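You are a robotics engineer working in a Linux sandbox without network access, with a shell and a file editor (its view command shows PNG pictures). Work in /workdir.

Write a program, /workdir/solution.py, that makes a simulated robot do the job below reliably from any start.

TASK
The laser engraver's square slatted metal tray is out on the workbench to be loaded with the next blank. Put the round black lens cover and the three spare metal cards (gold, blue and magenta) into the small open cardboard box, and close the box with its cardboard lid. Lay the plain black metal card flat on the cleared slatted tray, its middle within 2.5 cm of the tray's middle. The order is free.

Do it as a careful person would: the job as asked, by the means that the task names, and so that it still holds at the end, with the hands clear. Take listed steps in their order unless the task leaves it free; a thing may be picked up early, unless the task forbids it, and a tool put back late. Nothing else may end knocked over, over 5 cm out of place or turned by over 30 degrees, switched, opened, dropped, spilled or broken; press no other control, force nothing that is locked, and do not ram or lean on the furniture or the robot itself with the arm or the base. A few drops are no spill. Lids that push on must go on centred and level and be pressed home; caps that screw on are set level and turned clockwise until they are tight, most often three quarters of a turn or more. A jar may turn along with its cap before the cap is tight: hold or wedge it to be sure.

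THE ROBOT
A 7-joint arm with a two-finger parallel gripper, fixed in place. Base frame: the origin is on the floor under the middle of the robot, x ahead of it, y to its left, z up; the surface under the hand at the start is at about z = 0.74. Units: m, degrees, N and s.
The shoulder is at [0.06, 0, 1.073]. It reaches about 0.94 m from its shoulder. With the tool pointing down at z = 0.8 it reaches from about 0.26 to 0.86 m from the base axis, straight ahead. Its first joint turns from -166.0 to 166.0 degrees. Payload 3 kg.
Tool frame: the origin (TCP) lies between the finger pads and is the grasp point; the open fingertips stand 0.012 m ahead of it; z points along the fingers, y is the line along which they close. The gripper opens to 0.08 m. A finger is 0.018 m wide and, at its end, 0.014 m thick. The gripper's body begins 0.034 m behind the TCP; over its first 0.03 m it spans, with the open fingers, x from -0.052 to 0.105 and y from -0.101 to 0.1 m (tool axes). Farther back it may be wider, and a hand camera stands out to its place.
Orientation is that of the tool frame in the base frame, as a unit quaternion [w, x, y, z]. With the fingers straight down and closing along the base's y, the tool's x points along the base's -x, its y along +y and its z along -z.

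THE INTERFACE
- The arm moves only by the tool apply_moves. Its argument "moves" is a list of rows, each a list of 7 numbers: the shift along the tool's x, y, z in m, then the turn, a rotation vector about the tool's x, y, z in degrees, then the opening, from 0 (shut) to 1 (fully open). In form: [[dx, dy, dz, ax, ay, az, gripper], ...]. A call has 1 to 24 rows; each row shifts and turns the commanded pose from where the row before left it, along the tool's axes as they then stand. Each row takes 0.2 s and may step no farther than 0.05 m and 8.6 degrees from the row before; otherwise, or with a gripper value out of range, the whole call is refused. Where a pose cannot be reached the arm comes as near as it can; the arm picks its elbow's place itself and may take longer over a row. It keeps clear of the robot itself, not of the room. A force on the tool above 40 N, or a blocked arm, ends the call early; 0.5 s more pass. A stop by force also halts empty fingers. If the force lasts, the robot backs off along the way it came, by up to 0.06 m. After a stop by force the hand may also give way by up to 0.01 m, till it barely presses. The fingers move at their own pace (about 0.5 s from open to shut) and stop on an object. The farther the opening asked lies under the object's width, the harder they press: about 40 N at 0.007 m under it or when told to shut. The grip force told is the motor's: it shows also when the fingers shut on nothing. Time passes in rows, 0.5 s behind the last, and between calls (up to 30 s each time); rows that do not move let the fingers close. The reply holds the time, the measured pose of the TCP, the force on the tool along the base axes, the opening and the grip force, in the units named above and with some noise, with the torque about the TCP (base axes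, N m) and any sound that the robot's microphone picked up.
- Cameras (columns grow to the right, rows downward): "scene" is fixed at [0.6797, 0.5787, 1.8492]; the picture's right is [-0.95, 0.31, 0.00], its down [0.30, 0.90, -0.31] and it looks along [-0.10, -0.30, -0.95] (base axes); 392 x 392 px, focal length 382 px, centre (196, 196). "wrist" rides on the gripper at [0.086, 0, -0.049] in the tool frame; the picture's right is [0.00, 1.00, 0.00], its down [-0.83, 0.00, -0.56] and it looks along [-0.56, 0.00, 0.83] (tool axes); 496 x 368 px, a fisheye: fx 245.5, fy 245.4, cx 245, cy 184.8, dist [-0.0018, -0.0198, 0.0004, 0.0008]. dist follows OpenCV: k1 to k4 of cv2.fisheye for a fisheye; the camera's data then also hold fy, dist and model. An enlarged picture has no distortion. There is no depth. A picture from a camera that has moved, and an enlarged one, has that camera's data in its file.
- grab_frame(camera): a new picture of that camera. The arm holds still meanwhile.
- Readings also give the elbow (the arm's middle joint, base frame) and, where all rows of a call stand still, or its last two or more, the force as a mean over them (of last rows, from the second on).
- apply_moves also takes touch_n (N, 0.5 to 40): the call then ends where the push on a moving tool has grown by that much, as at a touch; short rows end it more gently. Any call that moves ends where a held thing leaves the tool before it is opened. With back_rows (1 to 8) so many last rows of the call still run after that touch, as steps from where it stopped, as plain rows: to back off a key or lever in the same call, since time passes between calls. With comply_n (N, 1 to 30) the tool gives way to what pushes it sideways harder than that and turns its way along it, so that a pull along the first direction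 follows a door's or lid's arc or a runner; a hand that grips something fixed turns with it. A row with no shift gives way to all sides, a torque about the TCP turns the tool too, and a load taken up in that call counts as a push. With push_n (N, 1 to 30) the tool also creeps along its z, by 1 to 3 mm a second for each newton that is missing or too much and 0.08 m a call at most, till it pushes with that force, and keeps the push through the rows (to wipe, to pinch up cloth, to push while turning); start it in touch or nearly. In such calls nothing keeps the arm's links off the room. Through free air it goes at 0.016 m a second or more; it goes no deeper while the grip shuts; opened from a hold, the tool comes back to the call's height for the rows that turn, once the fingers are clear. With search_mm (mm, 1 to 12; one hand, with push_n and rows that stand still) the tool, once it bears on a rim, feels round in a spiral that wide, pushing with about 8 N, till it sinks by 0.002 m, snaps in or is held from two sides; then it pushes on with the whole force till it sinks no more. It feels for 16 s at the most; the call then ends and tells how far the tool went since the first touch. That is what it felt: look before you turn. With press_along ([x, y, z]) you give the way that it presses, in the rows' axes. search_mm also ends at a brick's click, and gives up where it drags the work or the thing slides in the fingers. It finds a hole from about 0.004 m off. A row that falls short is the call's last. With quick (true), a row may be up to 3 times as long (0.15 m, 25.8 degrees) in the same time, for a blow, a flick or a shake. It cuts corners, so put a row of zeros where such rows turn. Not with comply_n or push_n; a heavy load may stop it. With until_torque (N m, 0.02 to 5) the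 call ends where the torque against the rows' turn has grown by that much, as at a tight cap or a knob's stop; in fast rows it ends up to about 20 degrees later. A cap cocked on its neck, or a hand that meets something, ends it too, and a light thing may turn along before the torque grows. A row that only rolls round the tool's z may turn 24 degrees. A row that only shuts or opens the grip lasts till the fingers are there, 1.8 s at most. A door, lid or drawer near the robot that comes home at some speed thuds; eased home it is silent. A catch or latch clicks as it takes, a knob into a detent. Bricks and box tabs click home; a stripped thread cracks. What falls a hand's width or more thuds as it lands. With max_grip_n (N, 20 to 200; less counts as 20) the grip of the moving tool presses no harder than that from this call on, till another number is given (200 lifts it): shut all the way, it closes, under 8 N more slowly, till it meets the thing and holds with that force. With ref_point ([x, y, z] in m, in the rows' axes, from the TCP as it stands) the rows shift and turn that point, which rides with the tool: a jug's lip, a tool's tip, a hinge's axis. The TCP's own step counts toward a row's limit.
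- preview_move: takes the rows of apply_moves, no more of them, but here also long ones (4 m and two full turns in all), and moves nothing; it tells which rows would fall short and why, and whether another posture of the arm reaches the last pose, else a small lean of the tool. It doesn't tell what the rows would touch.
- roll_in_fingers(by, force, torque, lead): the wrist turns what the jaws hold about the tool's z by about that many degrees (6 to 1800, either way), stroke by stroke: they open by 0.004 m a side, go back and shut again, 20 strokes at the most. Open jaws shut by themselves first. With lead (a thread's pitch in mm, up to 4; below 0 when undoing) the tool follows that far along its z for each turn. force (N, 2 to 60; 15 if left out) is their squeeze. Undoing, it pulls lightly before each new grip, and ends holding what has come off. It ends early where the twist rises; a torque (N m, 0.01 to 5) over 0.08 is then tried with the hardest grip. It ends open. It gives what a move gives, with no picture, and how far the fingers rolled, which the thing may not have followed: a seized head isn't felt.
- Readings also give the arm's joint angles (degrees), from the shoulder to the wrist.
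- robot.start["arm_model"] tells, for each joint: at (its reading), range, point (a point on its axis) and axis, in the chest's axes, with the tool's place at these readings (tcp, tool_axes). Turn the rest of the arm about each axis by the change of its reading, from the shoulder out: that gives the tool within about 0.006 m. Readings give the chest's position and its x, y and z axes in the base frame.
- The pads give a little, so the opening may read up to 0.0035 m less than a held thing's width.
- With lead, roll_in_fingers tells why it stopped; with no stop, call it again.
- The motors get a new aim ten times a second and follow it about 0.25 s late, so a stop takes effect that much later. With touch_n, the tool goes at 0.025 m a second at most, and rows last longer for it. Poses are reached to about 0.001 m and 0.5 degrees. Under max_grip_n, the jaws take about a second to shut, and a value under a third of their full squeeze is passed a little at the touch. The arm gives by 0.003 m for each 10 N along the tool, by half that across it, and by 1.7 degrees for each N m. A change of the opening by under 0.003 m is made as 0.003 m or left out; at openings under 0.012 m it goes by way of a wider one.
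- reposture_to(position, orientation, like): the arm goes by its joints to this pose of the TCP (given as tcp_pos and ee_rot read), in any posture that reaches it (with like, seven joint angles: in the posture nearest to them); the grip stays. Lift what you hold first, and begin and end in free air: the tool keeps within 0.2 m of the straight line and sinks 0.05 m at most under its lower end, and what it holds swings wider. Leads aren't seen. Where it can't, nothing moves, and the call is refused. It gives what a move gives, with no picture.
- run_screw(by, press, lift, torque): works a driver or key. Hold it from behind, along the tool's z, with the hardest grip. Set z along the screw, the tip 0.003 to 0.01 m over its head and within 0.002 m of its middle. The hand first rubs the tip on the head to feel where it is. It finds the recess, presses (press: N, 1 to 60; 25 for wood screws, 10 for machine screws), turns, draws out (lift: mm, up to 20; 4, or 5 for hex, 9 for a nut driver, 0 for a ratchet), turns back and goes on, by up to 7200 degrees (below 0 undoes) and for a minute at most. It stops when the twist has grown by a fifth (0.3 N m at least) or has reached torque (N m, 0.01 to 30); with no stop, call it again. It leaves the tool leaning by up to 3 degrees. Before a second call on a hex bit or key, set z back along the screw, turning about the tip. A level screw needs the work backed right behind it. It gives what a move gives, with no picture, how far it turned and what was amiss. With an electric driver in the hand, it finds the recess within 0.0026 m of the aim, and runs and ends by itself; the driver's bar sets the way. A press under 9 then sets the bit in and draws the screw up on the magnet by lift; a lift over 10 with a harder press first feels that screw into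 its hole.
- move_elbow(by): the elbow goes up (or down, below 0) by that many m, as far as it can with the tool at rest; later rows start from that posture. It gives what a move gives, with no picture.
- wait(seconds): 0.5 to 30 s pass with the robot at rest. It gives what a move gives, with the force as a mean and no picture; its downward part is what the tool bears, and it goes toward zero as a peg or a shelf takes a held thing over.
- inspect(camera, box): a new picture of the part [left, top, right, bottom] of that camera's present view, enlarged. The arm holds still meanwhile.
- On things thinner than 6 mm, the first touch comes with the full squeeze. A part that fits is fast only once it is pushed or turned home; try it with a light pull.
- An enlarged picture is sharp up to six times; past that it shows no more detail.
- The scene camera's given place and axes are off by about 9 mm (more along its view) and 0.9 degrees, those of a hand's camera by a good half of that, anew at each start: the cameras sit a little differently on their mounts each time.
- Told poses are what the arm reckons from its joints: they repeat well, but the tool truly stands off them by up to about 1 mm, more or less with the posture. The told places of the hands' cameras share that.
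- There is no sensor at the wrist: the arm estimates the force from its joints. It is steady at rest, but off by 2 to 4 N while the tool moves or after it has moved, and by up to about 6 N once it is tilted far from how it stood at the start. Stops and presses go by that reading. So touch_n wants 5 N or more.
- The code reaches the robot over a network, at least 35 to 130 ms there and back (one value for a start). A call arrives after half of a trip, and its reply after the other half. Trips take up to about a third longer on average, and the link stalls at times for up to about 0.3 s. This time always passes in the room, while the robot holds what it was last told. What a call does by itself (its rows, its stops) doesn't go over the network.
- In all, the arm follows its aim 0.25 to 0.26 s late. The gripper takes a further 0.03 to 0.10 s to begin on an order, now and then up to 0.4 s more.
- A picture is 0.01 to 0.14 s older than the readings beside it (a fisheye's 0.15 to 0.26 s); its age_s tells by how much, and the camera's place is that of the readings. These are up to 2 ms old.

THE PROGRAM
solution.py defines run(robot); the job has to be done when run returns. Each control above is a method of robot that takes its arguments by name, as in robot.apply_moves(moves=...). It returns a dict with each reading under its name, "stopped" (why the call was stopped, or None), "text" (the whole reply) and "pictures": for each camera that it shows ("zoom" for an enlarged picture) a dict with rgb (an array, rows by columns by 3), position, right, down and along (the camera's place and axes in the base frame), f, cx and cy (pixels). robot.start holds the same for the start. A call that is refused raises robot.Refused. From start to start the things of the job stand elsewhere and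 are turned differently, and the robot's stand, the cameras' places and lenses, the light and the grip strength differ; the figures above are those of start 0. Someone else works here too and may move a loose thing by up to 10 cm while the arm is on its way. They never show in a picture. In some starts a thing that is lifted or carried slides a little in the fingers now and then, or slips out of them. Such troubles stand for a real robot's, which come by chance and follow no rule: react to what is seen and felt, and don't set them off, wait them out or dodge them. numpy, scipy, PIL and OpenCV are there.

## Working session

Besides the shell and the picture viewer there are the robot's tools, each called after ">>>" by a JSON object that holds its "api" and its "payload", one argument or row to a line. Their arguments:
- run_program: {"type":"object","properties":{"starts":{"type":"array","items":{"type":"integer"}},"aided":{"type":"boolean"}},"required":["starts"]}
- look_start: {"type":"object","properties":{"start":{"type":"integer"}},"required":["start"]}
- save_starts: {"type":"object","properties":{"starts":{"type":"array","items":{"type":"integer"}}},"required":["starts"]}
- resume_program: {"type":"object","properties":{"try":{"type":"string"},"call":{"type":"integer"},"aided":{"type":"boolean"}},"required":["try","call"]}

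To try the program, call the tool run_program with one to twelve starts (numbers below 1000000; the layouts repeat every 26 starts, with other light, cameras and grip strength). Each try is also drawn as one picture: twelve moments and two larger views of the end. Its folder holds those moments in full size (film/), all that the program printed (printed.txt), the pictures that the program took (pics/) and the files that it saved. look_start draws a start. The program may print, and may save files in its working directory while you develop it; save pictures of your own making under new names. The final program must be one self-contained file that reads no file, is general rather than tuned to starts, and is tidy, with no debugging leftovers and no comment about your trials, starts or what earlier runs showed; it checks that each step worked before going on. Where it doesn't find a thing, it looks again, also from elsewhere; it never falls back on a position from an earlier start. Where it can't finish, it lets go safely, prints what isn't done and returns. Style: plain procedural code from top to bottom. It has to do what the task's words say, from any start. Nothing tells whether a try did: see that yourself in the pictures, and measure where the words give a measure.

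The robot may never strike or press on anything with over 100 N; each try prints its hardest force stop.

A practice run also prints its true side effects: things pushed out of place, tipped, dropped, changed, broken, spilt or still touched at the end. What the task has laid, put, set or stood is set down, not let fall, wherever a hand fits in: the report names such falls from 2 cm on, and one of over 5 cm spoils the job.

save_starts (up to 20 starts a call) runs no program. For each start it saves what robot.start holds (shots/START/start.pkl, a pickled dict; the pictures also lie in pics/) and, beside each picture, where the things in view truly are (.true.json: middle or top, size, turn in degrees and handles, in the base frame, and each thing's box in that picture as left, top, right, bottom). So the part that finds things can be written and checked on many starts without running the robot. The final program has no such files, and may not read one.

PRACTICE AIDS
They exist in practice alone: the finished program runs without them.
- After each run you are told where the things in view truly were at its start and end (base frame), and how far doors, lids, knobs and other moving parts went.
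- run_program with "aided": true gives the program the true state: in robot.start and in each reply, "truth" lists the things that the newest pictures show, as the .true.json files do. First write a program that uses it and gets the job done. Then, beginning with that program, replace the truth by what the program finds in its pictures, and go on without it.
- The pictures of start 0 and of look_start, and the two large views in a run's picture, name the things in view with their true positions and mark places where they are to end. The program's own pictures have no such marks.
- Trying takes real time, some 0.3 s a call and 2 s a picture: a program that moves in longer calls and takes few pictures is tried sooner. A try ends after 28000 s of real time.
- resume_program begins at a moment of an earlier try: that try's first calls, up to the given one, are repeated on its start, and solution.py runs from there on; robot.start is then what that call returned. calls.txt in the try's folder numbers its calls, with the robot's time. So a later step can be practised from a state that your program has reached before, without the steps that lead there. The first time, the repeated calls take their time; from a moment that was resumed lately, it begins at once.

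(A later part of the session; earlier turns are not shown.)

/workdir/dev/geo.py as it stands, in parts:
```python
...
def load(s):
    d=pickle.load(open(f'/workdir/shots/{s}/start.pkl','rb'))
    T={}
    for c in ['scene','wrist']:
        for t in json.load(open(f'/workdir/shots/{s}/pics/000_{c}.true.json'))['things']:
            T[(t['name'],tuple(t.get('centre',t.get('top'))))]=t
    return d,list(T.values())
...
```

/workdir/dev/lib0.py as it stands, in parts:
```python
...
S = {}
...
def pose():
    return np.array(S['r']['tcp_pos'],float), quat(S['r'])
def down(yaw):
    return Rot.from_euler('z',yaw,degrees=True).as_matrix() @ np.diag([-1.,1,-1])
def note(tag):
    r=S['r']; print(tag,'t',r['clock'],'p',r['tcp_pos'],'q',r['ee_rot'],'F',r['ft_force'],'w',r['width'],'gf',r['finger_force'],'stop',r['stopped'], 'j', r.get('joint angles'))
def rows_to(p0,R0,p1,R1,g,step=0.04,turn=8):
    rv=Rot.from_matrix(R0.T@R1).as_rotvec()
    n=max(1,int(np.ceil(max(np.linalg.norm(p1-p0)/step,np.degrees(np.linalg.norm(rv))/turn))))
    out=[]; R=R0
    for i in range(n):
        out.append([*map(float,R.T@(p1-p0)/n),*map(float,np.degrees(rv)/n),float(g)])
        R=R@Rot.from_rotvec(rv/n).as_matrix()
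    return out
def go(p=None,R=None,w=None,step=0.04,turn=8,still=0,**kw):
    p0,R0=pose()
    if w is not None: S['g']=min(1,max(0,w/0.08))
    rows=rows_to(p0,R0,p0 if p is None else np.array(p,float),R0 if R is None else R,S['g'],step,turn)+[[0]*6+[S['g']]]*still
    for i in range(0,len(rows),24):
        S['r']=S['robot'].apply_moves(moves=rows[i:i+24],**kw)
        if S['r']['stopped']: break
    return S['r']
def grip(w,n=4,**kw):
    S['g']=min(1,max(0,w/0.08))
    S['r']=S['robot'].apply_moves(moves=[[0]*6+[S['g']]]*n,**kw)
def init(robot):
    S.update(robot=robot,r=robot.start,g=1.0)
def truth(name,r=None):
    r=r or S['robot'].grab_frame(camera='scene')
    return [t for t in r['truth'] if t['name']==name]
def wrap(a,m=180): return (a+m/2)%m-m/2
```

View /workdir/pics/a.png

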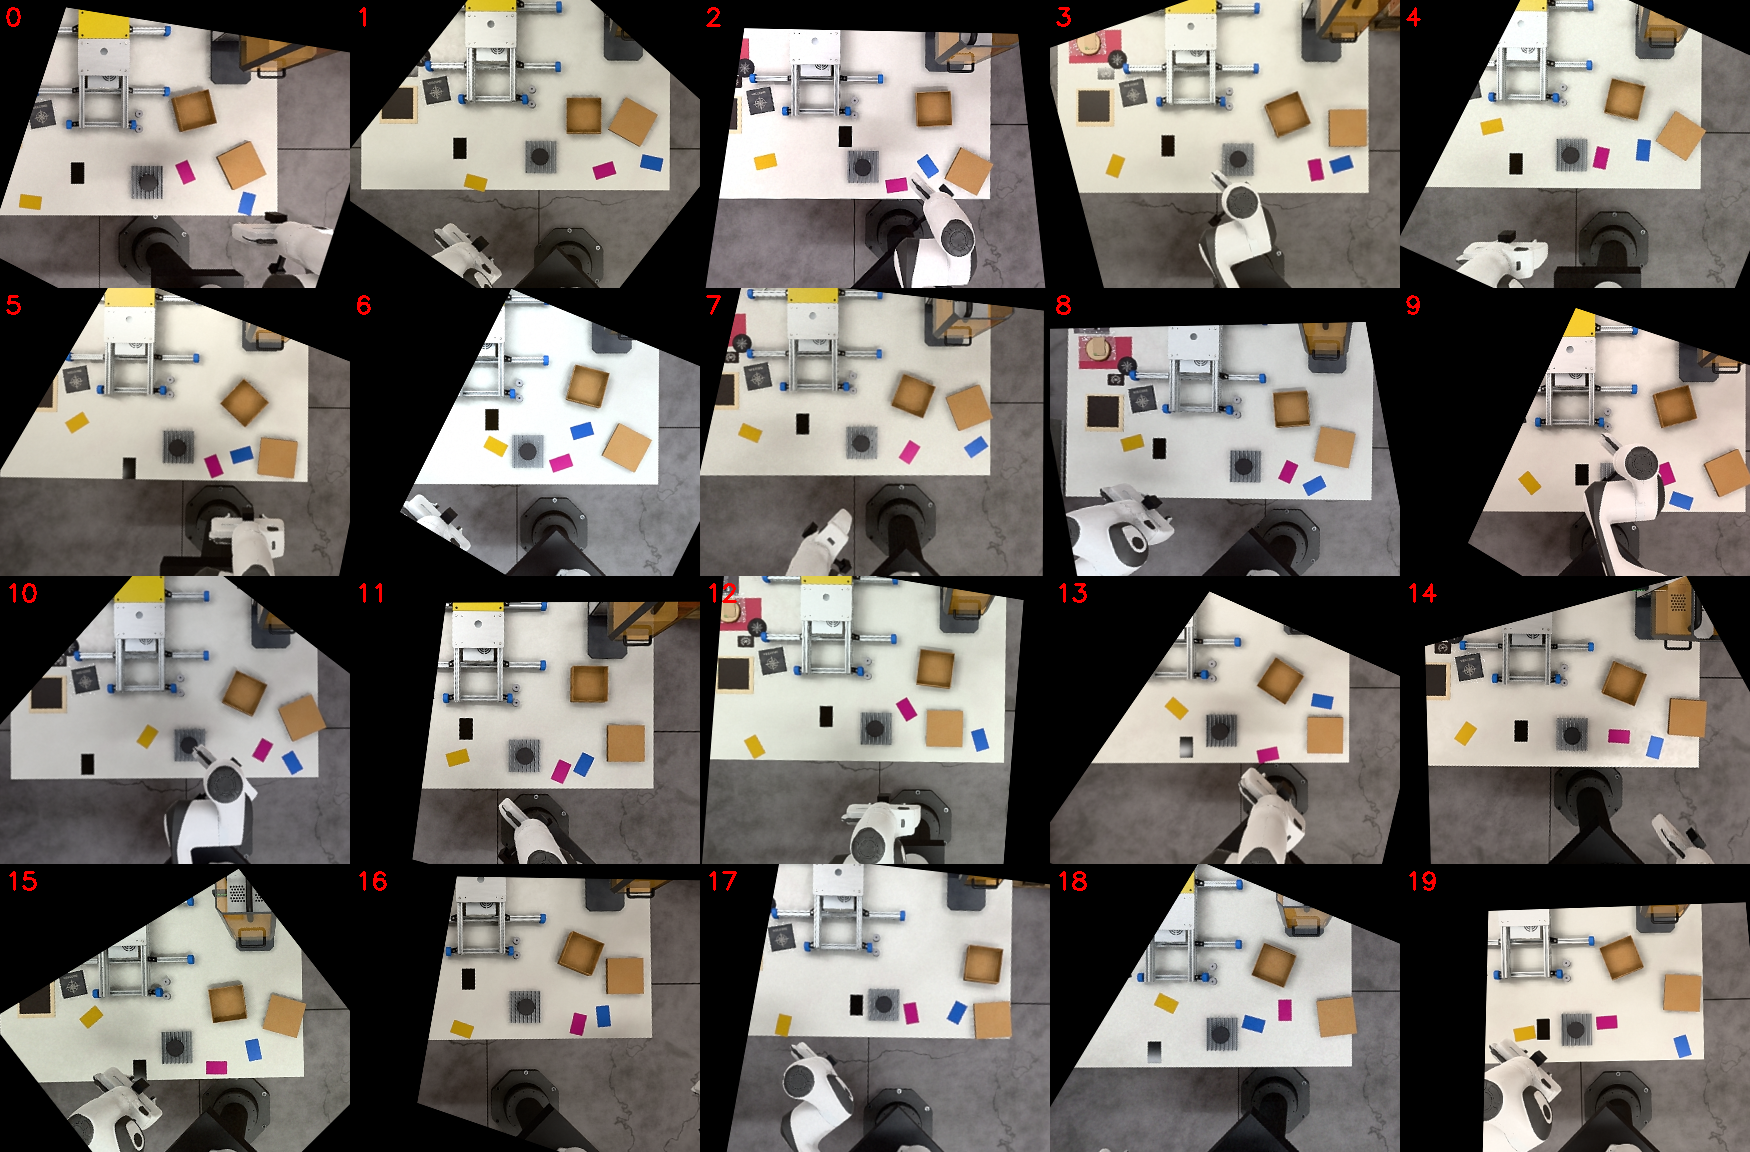

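```bash
cd /workdir/dev; cat > kin.py <<'E'
import numpy as np, pickle
from scipy.spatial.transform import Rotation as Rot
from geo import load
np.set_printoptions(precision=3, suppress=True, linewidth=160)
d,_=load(0); M=d['arm_model']; CH=np.array(d['chest position'])
AT=np.radians(M['at']); LIM=np.radians(M['range']); PT=np.array(M['point'])+CH; AX=np.array(M['axis']); AX/=np.linalg.norm(AX,axis=1)[:,None]
KK=[np.array([[0,-a[2],a[1]],[a[2],0,-a[0]],[-a[1],a[0],0]]) for a in AX]
def fk(q):
    R=np.eye(3); t=np.zeros(3); pts=[]; ax=[]
    for i in range(7):
        pts.append(R@PT[i]+t); ax.append(R@AX[i])
        a=q[i]-AT[i]; Q=np.eye(3)+np.sin(a)*KK[i]+(1-np.cos(a))*KK[i]@KK[i]
        t=t+R@(PT[i]-Q@PT[i]); R=R@Q
    return R@(np.array(M['tcp'])+CH)+t, R@np.array(M['tool_axes']).T, np.array(pts), np.array(ax)
def ik(p,R,q,n=80,center=0.0):
    q=q.copy(); mid=LIM.mean(1); half=(LIM[:,1]-LIM[:,0])/2
    for it in range(n):
        pp,RR,pts,ax=fk(q)
        e=np.r_[p-pp,0.3*Rot.from_matrix(R@RR.T).as_rotvec()]
        J=np.vstack([np.cross(ax,pp-pts).T,0.3*ax.T])
        Ji=J.T@np.linalg.inv(J@J.T+1e-4*np.eye(6))
        dq=Ji@e
        if it<n-10 and center:
            u=(q-mid)/half
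            dq+=(np.eye(7)-Ji@J)@(-center*u**7/half)
        elif np.abs(e).max()<1e-4: break
        dq*=min(1,0.4/np.abs(dq).max())
        q=np.clip(q+dq,LIM[:,0],LIM[:,1])
    return q,np.abs(e).max()
def side(az,pitch,sgn):
    a,t=np.radians([az,pitch])
    z=np.array([np.cos(a)*np.cos(t),np.sin(a)*np.cos(t),-np.sin(t)])
    x=sgn*np.array([-np.sin(a),np.cos(a),0])
    return np.c_[x,np.cross(z,x),z]
def sols(p,R,N=24,seed=0):
    rng=np.random.default_rng(seed); out=[]
    for k in range(N):
        q0=rng.uniform(LIM[:,0],LIM[:,1]); q0[0]=np.arctan2(p[1],p[0])+rng.normal()*.5; q0[1]=rng.uniform(-.6,1.2); q0[2]=rng.normal()*.6; q0[3]=rng.uniform(1,2.8)
        q,e=ik(np.array(p),R,q0,center=0.5)
        if e<1e-3 and not any(np.abs(q-o).max()<.5 for o in out): out.append(q)
    return sorted(out,key=lambda q:-margin(q))
def margin(q): return np.degrees(min((q-LIM[:,0]).min(),(LIM[:,1]-q).min()))
if __name__=='__main__':
    for name,p,az,pit in [('pinch',(.38,-.2,.748),0,0),('pinch',(.48,-.25,.748),0,0),('pinch',(.33,-.42,.748),0,0),('pinch',(.53,-.22,.748),0,0),('pinch',(.38,-.18,.748),25,0),('pinch',(.48,-.25,.748),25,0),('pinch',(.48,-.1,.748),-30,0),
        ('place',(.75,-.08,.79),0,27),('place',(.77,-.12,.79),40,27),('place',(.77,-.03,.79),-40,27),('place',(.82,-.04,.79),-23,27),('place',(.64,-.24,.79),22,27)]:
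        for sg in (1,-1):
            print(name,p,az,pit,'cam','left' if sg>0 else 'right')
            for q in sols(p,side(az,pit,sg))[:3]:
                pts=fk(q)[2]
                print('    ',np.degrees(q).round().astype(int),'m %.0f'%margin(q),'elbow',pts[3],'wrist',pts[5])
E
python3 kin.py
```

```text
pinch (0.38, -0.2, 0.748) 0 0 cam left
     [ -95   53   22  148  104   77 -112] m 26 elbow [ 0.064 -0.3    1.201] wrist [ 0.173 -0.234  0.829]
     [ -53   48   -7  150  120  104 -103] m 24 elbow [ 0.226 -0.238  1.222] wrist [ 0.173 -0.22   0.834]
     [  41  -82 -135  148   82   33 -115] m 17 elbow [-0.145 -0.254  1.058] wrist [ 0.173 -0.237  0.828]
pinch (0.38, -0.2, 0.748) 0 0 cam right
     [  51  -73 -139  147   90   45   64] m 25 elbow [-0.097 -0.284  1.109] wrist [ 0.173 -0.239  0.827]
     [-69  48   4 150 114  94  73] m 24 elbow [ 0.17  -0.269  1.222] wrist [ 0.173 -0.226  0.832]
     [  47   95  -29  152 -132  117 -202] m 4 elbow [0.301 0.198 0.976] wrist [ 0.173 -0.118  0.781]
pinch (0.48, -0.25, 0.748) 0 0 cam left
     [ -85   55   28  136  115   72 -105] m 38 elbow [ 0.122 -0.296  1.195] wrist [ 0.273 -0.274  0.833]
     [-54  48   3 138 128  91 -96] m 36 elbow [ 0.232 -0.232  1.225] wrist [ 0.273 -0.259  0.836]
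     [  36   89  -43  141 -153  112  -30] m 10 elbow [0.351 0.138 1.017] wrist [ 0.273 -0.174  0.792]
pinch (0.48, -0.25, 0.748) 0 0 cam right
     [-76  51  20 136 119  79  77] m 38 elbow [ 0.158 -0.28   1.209] wrist [ 0.273 -0.269  0.834]
     [  69  -73 -134  134  103   47   67] m 26 elbow [-0.    -0.319  1.109] wrist [ 0.273 -0.285  0.829]
     [  42   95  -43  141 -146  108 -204] m 4 elbow [0.328 0.164 0.984] wrist [ 0.273 -0.17   0.784]
pinch (0.33, -0.42, 0.748) 0 0 cam left
     [-95  52  13 124  92  80 -85] m 47 elbow [ 0.053 -0.299  1.205] wrist [ 0.123 -0.413  0.836]
     [-56  55 -23 125 112 106 -81] m 44 elbow [ 0.201 -0.268  1.194] wrist [ 0.123 -0.406  0.835]
     [  46  -73 -133  125   63   46  -78] m 26 elbow [-0.119 -0.27   1.113] wrist [ 0.123 -0.402  0.834]
pinch (0.33, -0.42, 0.748) 0 0 cam right
     [-75  51  -6 124 102  93  96] m 23 elbow [ 0.128 -0.289  1.209] wrist [ 0.123 -0.411  0.836]
     [  52  -67 -137  125   70   52   99] m 20 elbow [-0.092 -0.281  1.139] wrist [ 0.123 -0.407  0.835]
pinch (0.53, -0.22, 0.748) 0 0 cam left
     [ -58   50   14  135  132   84 -100] m 32 elbow [ 0.231 -0.238  1.216] wrist [ 0.323 -0.235  0.835]
     [  41   87  -45  138 -153  103  -32] m 11 elbow [0.337 0.167 1.032] wrist [ 0.323 -0.145  0.794]
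pinch (0.53, -0.22, 0.748) 0 0 cam right
     [-78  56  30 133 123  72  72] m 41 elbow [ 0.161 -0.288  1.187] wrist [ 0.323 -0.247  0.832]
     [  48   94  -46  137 -146   98 -205] m 4 elbow [0.311 0.193 0.993] wrist [ 0.323 -0.14   0.786]
pinch (0.38, -0.18, 0.748) 25 0 cam left
     [-88  50  20 142  82  73 -98] m 32 elbow [ 0.096 -0.292  1.214] wrist [ 0.197 -0.278  0.835]
     [-28  54 -28 142 106 115 -96] m 32 elbow [ 0.305 -0.175  1.199] wrist [ 0.196 -0.275  0.836]
     [  57  -69 -137  144   59   44  -88] m 27 elbow [-0.068 -0.295  1.13 ] wrist [ 0.191 -0.265  0.836]
pinch (0.38, -0.18, 0.748) 25 0 cam right
     [-73  48   8 141  88  84  81] m 33 elbow [ 0.153 -0.273  1.225] wrist [ 0.198 -0.279  0.835]
     [-39  50 -20 142 101 107  83] m 32 elbow [ 0.272 -0.205  1.214] wrist [ 0.197 -0.277  0.835]
     [  62  -65 -140  143   64   49   89] m 24 elbow [-0.04  -0.301  1.15 ] wrist [ 0.193 -0.269  0.836]
pinch (0.48, -0.25, 0.748) 25 0 cam left
     [-76  53  18 126  90  75 -87] m 46 elbow [ 0.16  -0.283  1.203] wrist [ 0.29  -0.334  0.836]
     [-30  54 -23 127 112 106 -82] m 45 elbow [ 0.304 -0.178  1.198] wrist [ 0.287 -0.327  0.835]
     [  70  -73 -133  127   65   45  -81] m 26 elbow [ 0.01  -0.32   1.114] wrist [ 0.286 -0.325  0.835]
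pinch (0.48, -0.25, 0.748) 25 0 cam right
     [-50  50  -5 126 102  93  95] m 24 elbow [ 0.246 -0.229  1.213] wrist [ 0.289 -0.331  0.836]
     [  76  -68 -137  127   71   50   97] m 22 elbow [ 0.037 -0.319  1.138] wrist [ 0.288 -0.328  0.836]
pinch (0.48, -0.1, 0.748) -30 0 cam left
     [  43   55  -25  147 -126   84  -62] m 27 elbow [0.304 0.183 1.191] wrist [0.321 0.039 0.826]
     [ -86   80   35  150  141  102 -145] m 19 elbow [ 0.132 -0.318  1.062] wrist [ 0.264 -0.059  0.798]
pinch (0.48, -0.1, 0.748) -30 0 cam right
     [-86  80  35 150 140 101  34] m 19 elbow [ 0.128 -0.319  1.059] wrist [ 0.264 -0.06   0.797]
     [   7   48   -2  150 -143  104  102] m 17 elbow [0.347 0.032 1.225] wrist [0.31  0.019 0.834]
place (0.75, -0.08, 0.79) 0 27 cam left
place (0.75, -0.08, 0.79) 0 27 cam right
place (0.77, -0.12, 0.79) 40 27 cam left
     [  5  54 -28  96 114  65 -46] m 45 elbow [ 0.362 -0.013  1.197] wrist [ 0.612 -0.174  0.941]
     [-42  56  31  95  81  33 -51] m 43 elbow [ 0.312 -0.169  1.193] wrist [ 0.617 -0.176  0.945]
     [ 113  -80 -118  101   17    9  -17] m 19 elbow [ 0.249 -0.266  1.088] wrist [ 0.583 -0.167  0.906]
place (0.77, -0.12, 0.79) 40 27 cam right
     [ -71   86   64  102   -8    8 -178] m 13 elbow [ 0.235 -0.275  1.056] wrist [ 0.571 -0.172  0.882]
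place (0.77, -0.03, 0.79) -40 27 cam left
     [  32   54  -34   98 -103   24 -114] m 45 elbow [0.337 0.116 1.201] wrist [0.633 0.037 0.955]
     [ -18   50   24  102 -125   55 -130] m 39 elbow [ 0.347 -0.058  1.218] wrist [0.615 0.025 0.944]
     [ 44  81 -41  78 116 -23  50] m 10 elbow [0.331 0.182 1.062] wrist [0.641 0.151 0.824]
place (0.77, -0.03, 0.79) -40 27 cam right
     [  10   47   -8  100 -114   39   59] m 50 elbow [0.346 0.038 1.226] wrist [0.626 0.032 0.951]
     [  34   56  -37   98 -102   22   66] m 43 elbow [0.336 0.124 1.196] wrist [0.634 0.038 0.956]
     [ -17   50   23  102 -125   54   50] m 39 elbow [ 0.347 -0.053  1.219] wrist [0.616 0.026 0.944]
place (0.82, -0.04, 0.79) -23 27 cam left
     [  21   58  -28   84 -136   17  -98] m 28 elbow [0.361 0.072 1.178] wrist [0.682 0.005 0.962]
     [ -17   54   18   91 -142   36 -129] m 22 elbow [ 0.356 -0.065  1.195] wrist [ 0.657 -0.031  0.945]
     [ 50  94 -65  76 152   3  25] m 5 elbow [0.318 0.192 1.014] wrist [0.666 0.112 0.851]
place (0.82, -0.04, 0.79) -23 27 cam right
     [   0   53   -3   88 -138   28   64] m 26 elbow [ 0.361 -0.002  1.199] wrist [ 0.668 -0.018  0.954]
     [ 37  78 -45  96  21 -27 -48] m 6 elbow [0.351 0.149 1.084] wrist [ 0.6   -0.011  0.826]
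     [  50   95  -65   76  150    4 -153] m 4 elbow [0.316 0.193 1.012] wrist [0.664 0.112 0.849]
place (0.64, -0.24, 0.79) 22 27 cam left
     [-42  40  11 115 109  45 -66] m 55 elbow [ 0.267 -0.164  1.264] wrist [ 0.489 -0.262  0.956]
     [  0  45 -33 118 123  67 -56] m 41 elbow [ 0.331 -0.046  1.248] wrist [ 0.481 -0.251  0.949]
     [  88  -79 -111  119   52   -4  -51] m 20 elbow [ 0.124 -0.319  1.101] wrist [ 0.477 -0.247  0.945]
place (0.64, -0.24, 0.79) 22 27 cam right
     [  98  -62 -123  114   87   13  108] m 11 elbow [ 0.171 -0.288  1.181] wrist [ 0.494 -0.27   0.959]
     [  99  -79 -134   95 -124  -22  -56] m 11 elbow [ 0.166 -0.309  1.077] wrist [ 0.457 -0.367  0.819]
     [ -81   78   44   96 -119  -23  -59] m 10 elbow [ 0.169 -0.308  1.082] wrist [ 0.454 -0.363  0.817]
```

```bash
cd /workdir/dev; cat > lib1.py <<'E'
def setup_arm(robot):
    M=robot.start['arm_model']; CH=np.array(robot.start['chest position'])
    AX=np.array(M['axis']); AX/=np.linalg.norm(AX,axis=1)[:,None]
    S.update(AT=np.radians(M['at']),LIM=np.radians(M['range']),PT=np.array(M['point'])+CH,AX=AX,TCP=np.array(M['tcp'])+CH,TR=np.array(M['tool_axes']).T,
      KK=[np.array([[0,-a[2],a[1]],[a[2],0,-a[0]],[-a[1],a[0],0]]) for a in AX])
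def fk(q):
    R=np.eye(3); t=np.zeros(3); pts=[]; ax=[]; PT=S['PT']; KK=S['KK']
    for i in range(7):
        pts.append(R@PT[i]+t); ax.append(R@S['AX'][i])
        a=q[i]-S['AT'][i]; Q=np.eye(3)+np.sin(a)*KK[i]+(1-np.cos(a))*KK[i]@KK[i]
        t=t+R@(PT[i]-Q@PT[i]); R=R@Q
    return R@S['TCP']+t, R@S['TR'], np.array(pts), np.array(ax)
def ik(p,R,q,n=60):
    q=np.array(q,float); LIM=S['LIM']
    for it in range(n):
        pp,RR,pts,ax=fk(q)
        e=np.r_[p-pp,0.3*Rot.from_matrix(R@RR.T).as_rotvec()]
        if np.abs(e).max()<1e-4: break
        J=np.vstack([np.cross(ax,pp-pts).T,0.3*ax.T])
        dq=J.T@np.linalg.solve(J@J.T+1e-4*np.eye(6),e)
        dq*=min(1,0.3/np.abs(dq).max())
        q=np.clip(q+dq,LIM[:,0],LIM[:,1])
    return q,np.abs(e).max()
def hv(a): return np.array([np.cos(np.radians(a)),np.sin(np.radians(a)),0.])
def side(az,pitch,beta=0):
    u=hv(az)*np.cos(np.radians(pitch))-np.array([0,0,np.sin(np.radians(pitch))]); v=hv(az+90)
    b=np.radians(beta); z=u*np.cos(b)+v*np.sin(b); x=v*np.cos(b)-u*np.sin(b)
    return np.c_[x,np.cross(z,x),z]
def mat2q(R):
    x,y,z,w=Rot.from_matrix(R).as_quat(); return [float(w),float(x),float(y),float(z)]
def show(name):
    t=truth(name); print('   TRUE',name,[(a['centre'],a['yaw'],a['tilt'],a['foot_top_z']) for a in t]); return t[0] if t else None
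E
cat > e2.py <<'E'
def run(robot):
    init(robot); setup_arm(robot)
    Z=np.array([0,0,1.])
    lid=truth('mailing box lid',robot.start)[0]; box=truth('small mailing box',robot.start)[0]; cov=truth('black lens cover',robot.start)[0]
    ta=cov['yaw']+90; ex,ey=hv(ta),hv(ta+90)
    front=np.dot(cov['centre'],ex)-0.13; right=np.dot(cov['centre'],ey)-0.53
    bc=np.array(box['centre']); rad=np.degrees(np.arctan2(bc[1],bc[0]-.06))
    al=(box['yaw']-rad+15)%90-15
    beta=np.clip(al,28,45)-al; baz=rad+al
    psi=5
    laz=ta+psi-beta
    off=-np.clip(0.0715*np.tan(np.radians(beta)),-.03,.03)
    print('alpha',al,'beta',beta,'front',front,'right',right)
    u,v=hv(laz),hv(laz+90)
    G=-0.0715*u+off*v
    lc=ex*(front-0.028-G@ex)+ey*(right+0.12)
    l0=np.array(lid['centre'])*[1,1,0]
    dy=wrap(laz-lid['yaw'],90)
    y0=ta-dy/2
    go(l0+Z*0.85,down(y0),0.08); go(l0+Z*0.778); go(l0+Z*0.76,step=.003,touch_n=5); note('touch lid')
    p,R=pose()
    go(lc+Z*(p[2]-0.001),down(y0+dy),step=0.01,turn=2); note('dragged')
    print('want',lc,wrap(laz,90))
    go(lc+Z*0.9)
    robot.grab_frame(camera='wrist')
    lid=show('mailing box lid')
    laz=laz+wrap(lid['yaw']-laz,90); u,v=hv(laz),hv(laz+90)
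    g=np.array(lid['centre'])-0.0715*u+off*v
    R=side(laz,0,beta); pre=g-R[:,2]*0.035
    az=np.degrees(np.arctan2(pre[1],pre[0]-.06))
    q,e=ik(pre+Z*.18,R,np.radians([az-25,30,0,130,110,80,-90])); print('ik',np.degrees(q),e)
    S['r']=robot.reposture_to(position=(pre+Z*.18).tolist(),orientation=mat2q(R),like=np.degrees(q).tolist()); note('repost')
    robot.grab_frame(camera='wrist')
    p,R0=pose(); print(robot.preview_move(moves=rows_to(p,R0,pre,R,1))['text'])
    go(pre,R,0.045,step=.03); note('pre')
    robot.grab_frame(camera='wrist')
    go(g,R,step=.01,still=1); note('in')
    robot.grab_frame(camera='wrist')
    grip(0.02); grip(0.0); note('pinched')
    robot.grab_frame(camera='wrist')
    lid=show('mailing box lid')
    go(g+Z*.12,R,step=.02); note('lifted')
    robot.grab_frame(camera='wrist'); show('mailing box lid')
    TH=27
    def hold(th,fw=0,up=0):
        Rl=side(baz,th); uu=Rl[:,2]; n=np.cross(uu,hv(baz+90))
        piv=bc*[1,1,0]+Z*(0.775+up)+hv(baz)*(0.0675+fw)
        return piv-uu*(0.141)-n*0.006+off*hv(baz+90)
    R2=side(baz,TH,beta)
    go(g+Z*.14,side(laz,TH,beta)); note('tilted')
    go(hold(TH,.008,.035),R2,step=.025,turn=4); note('over')
    robot.grab_frame(camera='wrist'); show('mailing box lid'); show('small mailing box')
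    go(hold(TH,.008,.003),R2,step=.008,still=1); note('down')
    go(hold(TH,.0,.001),R2,step=.003,still=1); note('hooked')
    robot.grab_frame(camera='wrist'); show('mailing box lid'); show('small mailing box')
    n=np.cross(side(baz,TH)[:,2],hv(baz+90)); print('n',n,'tool y',R2[:,1])
    p,_=pose()
    grip(0.018); note('loose'); show('mailing box lid')
    Q0=hold(TH)-n*0.008
    piv=bc*[1,1,0]+Z*0.775+hv(baz)*0.0675
    w=0.018
    for th,w in [(25,.024),(23,.032),(21,.042),(19,.052),(17,.062),(15,.072),(13,.078),(11,.078)]:
        nl=np.cross(side(baz,th)[:,2],hv(baz+90))
        Q=hold(th)-nl*0.008
        go(Q+n*w/2,R2,w,step=.004,touch_n=8); note('th %d'%th)
        if S['r']['stopped']: break
        if th in (21,15,11): show('mailing box lid'); robot.grab_frame(camera='wrist')
    p,_=pose()
    go(p-hv(baz)*.03,step=.003); note('out')
    robot.grab_frame(camera='wrist'); show('mailing box lid'); show('small mailing box')
    go(p-hv(baz)*.05+Z*.1)
    robot.grab_frame(camera='wrist')
E
cat lib0.py lib1.py e2.py > ../solution.py
```

```text
(no output)
```

>>> {"api": "run_program", "payload": {
  "starts": [11],
  "aided": true
}}

```text
start 11: the program ran to its end; ended at 46 s after 51 calls; force stops 2, the hardest at 53 N; side effects: none; picture: runs/004_start11/film.png
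truly, at the start (base frame, m): black lens cover middle [0.269, 0.481, 0.759], turned -45.0 degrees; small mailing box middle [0.642, 0.502, 0.757], turned -45.0 degrees; metal card middle [0.076, 0.662, 0.74], turned -119.0 degrees; metal card middle [0.327, 0.334, 0.74], turned -70.0 degrees; metal card middle [0.41, 0.29, 0.74], turned -72.0 degrees; mailing box lid middle [0.584, 0.235, 0.748], turned 45.0 degrees; metal card middle [0.18, 0.719, 0.74], turned -45.0 degrees; slatted laser bed top [0.269, 0.481, 0.755], turned -44.0 degrees; slatted aluminium tray middle [0.269, 0.481, 0.747], turned -45.0 degrees
truly, at the end (base frame, m): black lens cover middle [0.269, 0.481, 0.759], turned -45.0 degrees; small mailing box middle [0.643, 0.504, 0.757], turned -45.0 degrees; metal card middle [0.076, 0.662, 0.74], turned -119.0 degrees; metal card middle [0.327, 0.334, 0.74], turned -70.0 degrees; metal card middle [0.41, 0.29, 0.74], turned -72.0 degrees; mailing box lid middle [0.573, 0.216, 0.748], turned 43.0 degrees; metal card middle [0.18, 0.719, 0.74], turned -45.0 degrees; slatted laser bed top [0.269, 0.481, 0.755], turned -44.0 degrees; amber laser shield middle [0.811, 0.563, 1.06], slid to 0.165 (shut 0.0, open 0.165); laser engraver middle [0.833, 0.63, 0.92], turned -45.0 degrees; grey spacer middle [0.392, 0.651, 0.748], turned -45.0 degrees; grey spacer middle [0.433, 0.693, 0.748], turned -45.0 degrees; slatted aluminium tray middle [0.269, 0.481, 0.747], turned -45.0 degrees; laser stop button middle [0.841, 0.723, 1.012], slid to 0.0 (shut 0.0, open 0.005)
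truly, parts that move: amber laser shield slides from 0 (shut) to 165 (open) mm: 165 at the start, 165 to 165 on the way, 165 at the end; material dial turns from -50 (shut) to 50 (open) degrees: -50 at the start, -50 to -50 on the way, -50 at the end; laser stop button slides from 0 (shut) to 5 (open) mm: 0 at the start, 0 to 0 on the way, 0 at the end
92, 0.4376, 0.8354] q [0.035, 0.221, 0.811, 0.54] F [-1.1, 0.6, -0.7] w 0.0 gf 23.0 stop None j [19.1, 42.4, 16.1, 103.4, 118.6, 34.4, -51.6]
   TRUE mailing box lid [([0.573, 0.216, 0.748], 43.0, 0, [0.74, 0.756])]
   TRUE small mailing box [([0.642, 0.502, 0.757], -45.0, 0, [0.74, 0.775])]
n [0.321 0.321 0.891] tool y [0.321 0.321 0.891]
loose t 32.4 p [0.6191, 0.4377, 0.8353] q [0.035, 0.221, 0.812, 0.539] F [-1.1, 0.6, -0.7] w 0.018 gf 0.1 stop None j [19.1, 42.4, 16.1, 103.4, 118.6, 34.4, -51.6]
   TRUE mailing box lid [([0.573, 0.216, 0.748], 43.0, 0, [0.74, 0.756])]
th 25 t 33.8 p [0.6206, 0.438, 0.8321] q [0.034, 0.222, 0.812, 0.54] F [-2.0, 0.2, -1.1] w 0.0241 gf 0.0 stop None j [19.2, 42.9, 16.0, 102.9, 118.5, 34.4, -51.6]
th 23 t 34.7 p [0.6208, 0.438, 0.8322] q [0.033, 0.218, 0.812, 0.54] F [-1.8, -0.1, -1.3] w 0.0319 gf 0.1 stop None j [19.1, 43.0, 16.0, 102.8, 117.6, 34.7, -51.2]
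th 21 t 35.5 p [0.6213, 0.4381, 0.8314] q [0.033, 0.218, 0.812, 0.54] F [-1.0, -0.4, -1.6] w 0.042 gf 0.1 stop None j [19.1, 43.2, 16.0, 102.6, 117.7, 34.7, -51.2]
   TRUE mailing box lid [([0.573, 0.216, 0.748], 43.0, 0, [0.74, 0.756])]
th 19 t 36.6 p [0.6217, 0.4397, 0.8309] q [0.035, 0.221, 0.812, 0.539] F [-1.9, 0.0, -1.8] w 0.0519 gf 0.0 stop None j [19.4, 43.3, 16.0, 102.4, 118.4, 34.3, -51.6]
th 17 t 37.9 p [0.6226, 0.4402, 0.8296] q [0.035, 0.221, 0.812, 0.539] F [-2.1, -0.6, -2.5] w 0.0621 gf 0.1 stop None j [19.4, 43.6, 16.0, 102.1, 118.4, 34.2, -51.5]
th 15 t 38.7 p [0.6235, 0.4406, 0.8307] q [0.029, 0.219, 0.811, 0.542] F [-3.4, 0.3, -3.7] w 0.0719 gf 0.0 stop None j [19.2, 43.7, 16.0, 101.9, 117.2, 34.8, -50.5]
   TRUE mailing box lid [([0.573, 0.216, 0.748], 43.0, 0, [0.74, 0.756])]
th 13 t 40.3 p [0.6243, 0.4426, 0.8285] q [0.036, 0.221, 0.812, 0.539] F [-3.3, -0.4, 0.2] w 0.0777 gf 0.2 stop None j [19.6, 44.1, 15.9, 101.3, 118.3, 34.0, -51.4]
th 11 t 41.6 p [0.6241, 0.4418, 0.8265] q [0.036, 0.221, 0.812, 0.539] F [-2.4, -1.4, -0.2] w 0.078 gf 0.0 stop stopped in row 2: the force on the tool changed by as much as was asked; the commanded pose now lies on the row's line, as far along as the tool got j [19.6, 44.3, 15.9, 101.4, 118.3, 34.1, -51.7]
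out t 44.2 p [0.6026, 0.4207, 0.8269] q [0.035, 0.22, 0.812, 0.54] F [-2.7, 0.4, -2.2] w 0.078 gf 0.1 stop None j [17.8, 40.6, 16.1, 108.0, 120.8, 36.5, -55.2]
   TRUE mailing box lid [([0.573, 0.216, 0.748], 43.0, 0, [0.74, 0.756])]
   TRUE small mailing box [([0.643, 0.504, 0.757], -45.0, 0, [0.74, 0.775])]
```

```bash
cd /workdir; head -28 runs/004_start11/printed.txt | cut -c1-420; ls runs/004_start11/pics | grep wrist.png | tr '\n' ' '
```

```text
alpha 4.2208189452864815 beta 23.77918105471352 front 0.4003300858899106 right -0.3800933623884519
touch lid t 6.1 p [0.5846, 0.2353, 0.7685] q [0.001, -0.456, 0.89, 0.0] F [-0.5, 1.2, 0.1] w 0.08 gf 0.2 stop stopped in row 7: the force on the tool changed by as much as was asked; the commanded pose now lies on the row's line, as far along as the tool got j [45.3, 36.9, -19.4, 119.0, 25.4, 27.9, -47.5]
dragged t 9.6 p [0.5014, 0.1333, 0.7669] q [0.001, -0.305, 0.952, -0.001] F [1.5, 1.6, -0.4] w 0.08 gf 0.0 stop None j [43.0, 26.4, -20.4, 140.9, 32.9, 16.5, -42.8]
want [0.5019 0.1341 0.    ] 26.22081894528648
   TRUE mailing box lid [([0.573, 0.216, 0.748], 43.0, 0, [0.74, 0.756])]
ik [-12.2401  16.8337   1.761  145.1719 101.9051  85.6511 -72.5187] 8.487778500976262e-05
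repost t 14.3 p [0.5276, 0.1133, 0.9277] q [0.142, 0.144, 0.693, 0.692] F [-2.0, -0.4, -1.7] w 0.08 gf 0.1 stop None j [-12.2, 16.8, 1.8, 145.2, 102.1, 85.4, -72.3]
every row is in reach
pre t 16.1 p [0.5276, 0.1135, 0.8407] q [0.142, 0.142, 0.692, 0.693] F [-3.3, -0.7, 0.5] w 0.0449 gf 0.1 stop stopped in row 5: the force on the tool passed its limit at 46 N (the readings are from after the stop); the commanded pose is now the measured one j [-12.5, 32.8, 1.5, 138.4, 101.7, 87.5, -81.5]
in t 17.3 p [0.5309, 0.115, 0.8385] q [0.138, 0.151, 0.709, 0.675] F [-2.4, -2.0, -2.3] w 0.0449 gf 0.1 stop stopped in row 3: the force on the tool passed its limit at 53 N (the readings are from after the stop); the commanded pose is now the measured one j [-11.4, 31.4, 1.6, 138.8, 102.8, 84.1, -80.1]
pinched t 20.7 p [0.5307, 0.116, 0.839] q [0.139, 0.149, 0.706, 0.679] F [-2.9, -0.9, 1.1] w 0.0 gf 23.4 stop None j [-11.6, 31.7, 1.7, 138.6, 102.7, 84.6, -80.3]
   TRUE mailing box lid [([0.573, 0.216, 0.748], 43.0, 0, [0.74, 0.756])]
lifted t 22.1 p [0.5402, 0.1452, 0.868] q [0.143, 0.141, 0.69, 0.696] F [-3.9, -1.8, -3.4] w 0.0 gf 23.6 stop None j [-10.4, 28.8, 4.4, 139.2, 106.0, 85.1, -79.0]
   TRUE mailing box lid [([0.573, 0.216, 0.748], 43.0, 0, [0.74, 0.756])]
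tilted t 23.8 p [0.5414, 0.1453, 0.8874] q [0.044, 0.235, 0.808, 0.538] F [-3.0, -1.3, -2.0] w 0.0 gf 23.4 stop None j [-2.8, 13.8, 5.0, 141.8, 99.7, 57.2, -51.9]
over t 27.0 p [0.6247, 0.444, 0.8699] q [0.03, 0.219, 0.812, 0.541] F [-1.1, -1.2, -1.2] w 0.0 gf 23.9 stop None j [19.2, 39.1, 16.7, 103.5, 115.2, 32.9, -46.5]
   TRUE mailing box lid [([0.573, 0.216, 0.748], 43.0, 0, [0.74, 0.756])]
   TRUE small mailing box [([0.642, 0.502, 0.757], -45.0, 0, [0.74, 0.775])]
down t 29.2 p [0.6264, 0.4432, 0.8362] q [0.034, 0.217, 0.813, 0.539] F [-1.2, -0.9, -1.0] w 0.0 gf 23.4 stop None j [19.7, 43.4, 15.9, 101.3, 116.9, 33.7, -50.1]
hooked t 30.6 p [0.6192, 0.4376, 0.8354] q [0.035, 0.221, 0.811, 0.54] F [-1.1, 0.6, -0.7] w 0.0 gf 23.0 stop None j [19.1, 42.4, 16.1, 103.4, 118.6, 34.4, -51.6]
   TRUE mailing box lid [([0.573, 0.216, 0.748], 43.0, 0, [0.74, 0.756])]
   TRUE small mailing box [([0.642, 0.502, 0.757], -45.0, 0, [0.74, 0.775])]
n [0.321 0.321 0.891] tool y [0.321 0.321 0.891]
loose t 32.4 p [0.6191, 0.4377, 0.8353] q [0.035, 0.221, 0.812, 0.539] F [-1.1, 0.6, -0.7] w 0.018 gf 0.1 stop None j [19.1, 42.4, 16.1, 103.4, 118.6, 34.4, -51.6]
   TRUE mailing box lid [([0.573, 0.216, 0.748], 43.0, 0, [0.74, 0.756])]
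th 25 t 33.8 p [0.6206, 0.438, 0.8321] q [0.034, 0.222, 0.812, 0.54] F [-2.0, 0.2, -1.1] w 0.0241 gf 0.0 stop None j [19.2, 42.9, 16.0, 102.9, 118.5, 34.4, -51.6]
th 23 t 34.7 p [0.6208, 0.438, 0.8322] q [0.033, 0.218, 0.812, 0.54] F [-1.8, -0.1, -1.3] w 0.0319 gf 0.1 stop None j [19.1, 43.0, 16.0, 102.8, 117.6, 34.7, -51.2]
th 21 t 35.5 p [0.6213, 0.4381, 0.8314] q [0.033, 0.218, 0.812, 0.54] F [-1.0, -0.4, -1.6] w 0.042 gf 0.1 stop None j [19.1, 43.2, 16.0, 102.6, 117.7, 34.7, -51.2]
000_wrist.png 007_wrist.png 010_wrist.png 013_wrist.png 016_wrist.png 019_wrist.png 022_wrist.png 026_wrist.png 031_wrist.png 040_wrist.png 045_wrist.png 050_wrist.png 054_wrist.png 
```

View /workdir/runs/004_start11/film.png

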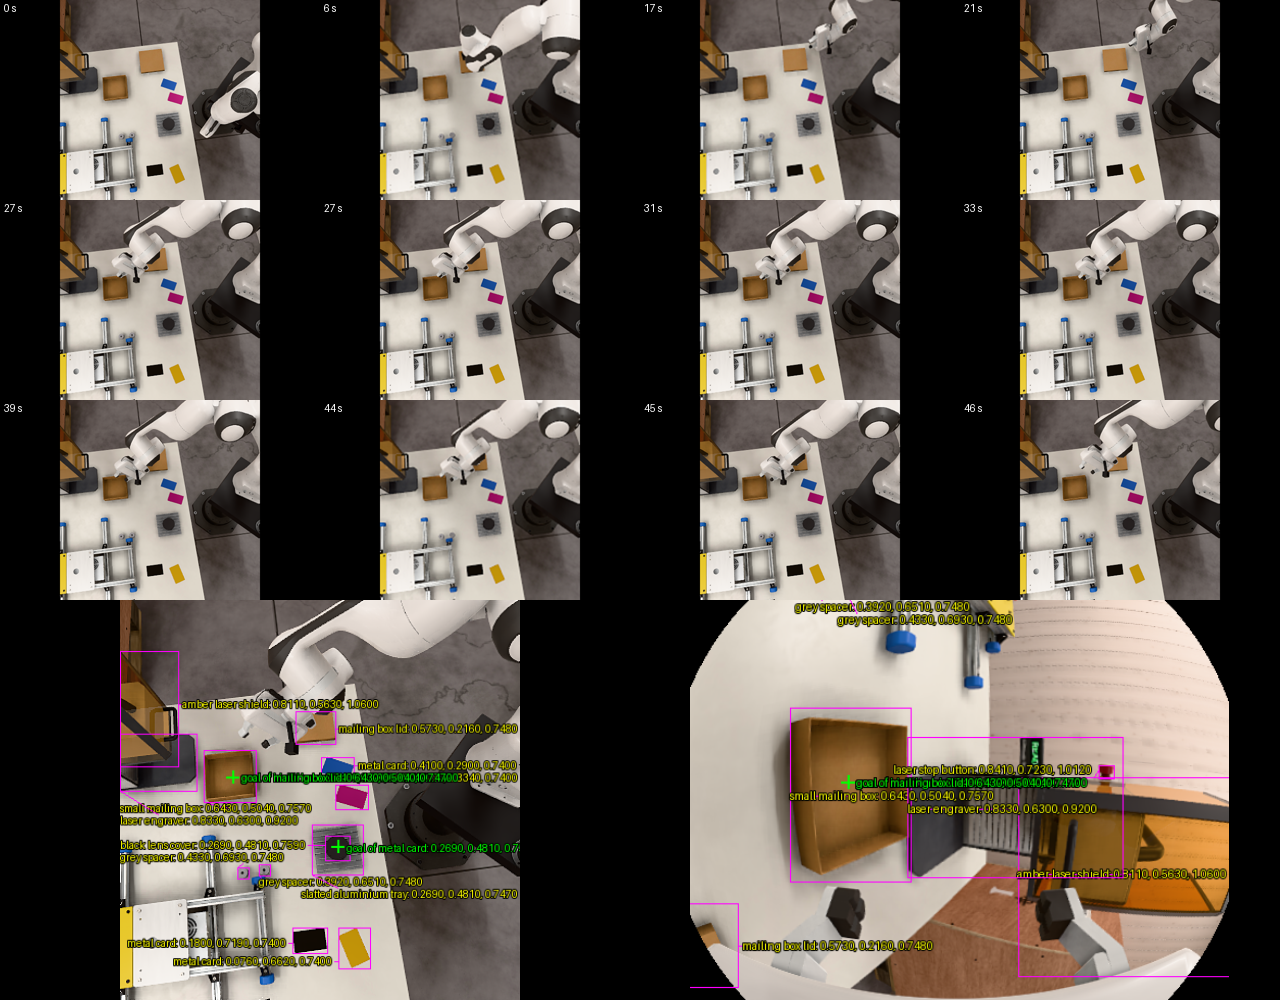

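```bash
cd /workdir/dev; python3 - <<'E'
s=open('e2.py').read()
s=s.replace("go(lc+Z*(p[2]-0.001),down(y0+dy),step=0.01,turn=2); note('dragged')","go(still=3,push_n=6); note('pressed'); p,R=pose()\n    go(lc+Z*p[2],down(y0+dy),step=0.01,turn=2,push_n=6); note('dragged')")
s=s.replace("    laz=laz+wrap","    if np.linalg.norm((lid['centre']-lc)[:2])>.012: return\n    laz=laz+wrap")
s=s.replace("go(pre,R,0.045,step=.03); note('pre')","go(pre+Z*.11,R,0.045,step=.03); go(pre,R,step=.01,touch_n=10); note('pre')\n    if S['r']['stopped']: return")
s=s.replace("Q=hold(th)-nl*0.008","Q=hold(th)-nl*0.008-side(baz,TH)[:,2]*np.clip((19-th)*.001,0,.007)")
s=s.replace("(11,.078)]","(11,.078),(9,.078)]").replace("(21,15,11)","(21,15,11,9)")
open('e2.py','w').write(s)
s=open('lib0.py').read()
s=s.replace("'stop',r['stopped'], 'j', r.get('joint angles'))","'STOP' if r['stopped'] else '', (r['stopped'] or '')[:60], np.round(r.get('joint angles')).astype(int))").replace("'q',r['ee_rot'],","")
open('lib0.py','w').write(s)
E
cat lib0.py lib1.py e2.py > ../solution.py
```

```text
(no output)
```

>>> {"api": "run_program", "payload": {
  "starts": [11],
  "aided": true
}}

```text
start 11: the program ran to its end; ended at 11 s after 8 calls; force stops 1, the hardest at 40 N; side effects: none; picture: runs/005_start11/film.png
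truly, at the start (base frame, m): black lens cover middle [0.269, 0.481, 0.759], turned -45.0 degrees; small mailing box middle [0.642, 0.502, 0.757], turned -45.0 degrees; metal card middle [0.076, 0.662, 0.74], turned -119.0 degrees; metal card middle [0.327, 0.334, 0.74], turned -70.0 degrees; metal card middle [0.41, 0.29, 0.74], turned -72.0 degrees; mailing box lid middle [0.584, 0.235, 0.748], turned 45.0 degrees; metal card middle [0.18, 0.719, 0.74], turned -45.0 degrees; slatted laser bed top [0.269, 0.481, 0.755], turned -44.0 degrees; slatted aluminium tray middle [0.269, 0.481, 0.747], turned -45.0 degrees
truly, at the end (base frame, m): black lens cover middle [0.269, 0.481, 0.759], turned -45.0 degrees; small mailing box middle [0.642, 0.502, 0.757], turned -45.0 degrees; metal card middle [0.076, 0.662, 0.74], turned -119.0 degrees; metal card middle [0.327, 0.334, 0.74], turned -70.0 degrees; metal card middle [0.41, 0.29, 0.74], turned -72.0 degrees; mailing box lid middle [0.581, 0.23, 0.748], turned 44.0 degrees; metal card middle [0.18, 0.719, 0.74], turned -45.0 degrees; slatted laser bed top [0.269, 0.481, 0.755], turned -44.0 degrees; slatted aluminium tray middle [0.269, 0.481, 0.747], turned -45.0 degrees
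alpha 4.2208189452864815 beta 23.77918105471352 front 0.4003300858899106 right -0.3800933623884519
touch lid t 6.0 p [0.5839, 0.2354, 0.7685] F [0.1, 1.2, 0.6] w 0.08 gf 0.2 STOP stopped in row 5: the force on the tool changed by as much a [ 45  37 -19 119  25  28 -47]
pressed t 7.4 p [0.584, 0.2354, 0.7683] F [-1.9, 0.2, 6.5] w 0.08 gf 0.2   [ 45  37 -19 119  25  28 -47]
dragged t 8.6 p [0.5749, 0.2229, 0.7682] F [-0.1, 2.2, -0.2] w 0.08 gf 0.0 STOP stopped in row 4: the force on the tool passed its limit at  [ 45  35 -19 122  26  26 -46]
want [0.5019 0.1341 0.    ] 26.22081894528648
   TRUE mailing box lid [([0.581, 0.23, 0.748], 44.0, 0, [0.74, 0.756])]
```

```bash
cd /workdir/dev; cat > e3.py <<'E'
def run(robot):
    init(robot); setup_arm(robot)
    Z=np.array([0,0,1.])
    def near(name,p):
        t=min(truth(name),key=lambda t:np.linalg.norm(np.array(t['centre'][:2])-p[:2])); print('   TRUE',t['centre'],t['yaw'],t['tilt']); return np.array(t['centre'])*[1,1,0]
    def trial(name,c,top,R,w,dz,d,tag):
        go(c+Z*(top+.05),R,w); go(c+Z*(top+.024)); go(c+Z*(top+.005),step=.003,touch_n=5); 
        p,_=pose(); go(p-Z*dz,still=2); note(tag+' pressed')
        for k in range(2):
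            p,_=pose(); go(p+d*.015,step=.003); note('   slid')
        p,_=pose(); go(p+Z*.03)
        return near(name,c)
    c=near('mailing box lid',np.zeros(3)); print(c)
    ex=hv(45)
    c=trial('mailing box lid',c,.756,down(45),.08,.001,-ex,'open 1mm')
    c=trial('mailing box lid',c,.756,down(45),.08,.004,ex,'open 4mm')
    c=trial('mailing box lid',c,.756,down(45),.0,.002,-ex,'shut 2mm')
    Rt=Rot.from_rotvec(hv(135)*np.radians(-20)).as_matrix()@down(225-360)
    print(Rt[:,2])
    c=trial('mailing box lid',c,.756,Rot.from_rotvec(hv(135)*np.radians(-20)).as_matrix()@down(45),.0,.002,ex,'tilt 2mm')
    # side push
    p=c+ex*.095
    go(p+Z*.82,down(45),.08); go(p+Z*.757,step=.02); go(p-ex*.05+Z*.757,step=.005); note('side push'); go(p-ex*.045+Z*.82); near('mailing box lid',c)
    c=near('metal card',np.array([.41,.29]))
    c=trial('metal card',c,.741,down(45),.0,.001,ex,'card shut 1mm')
    c=trial('metal card',c,.741,down(45),.03,.003,ex,'card 3mm')
E
cat lib0.py lib1.py e3.py > ../solution.py
```

```text
(no output)
```

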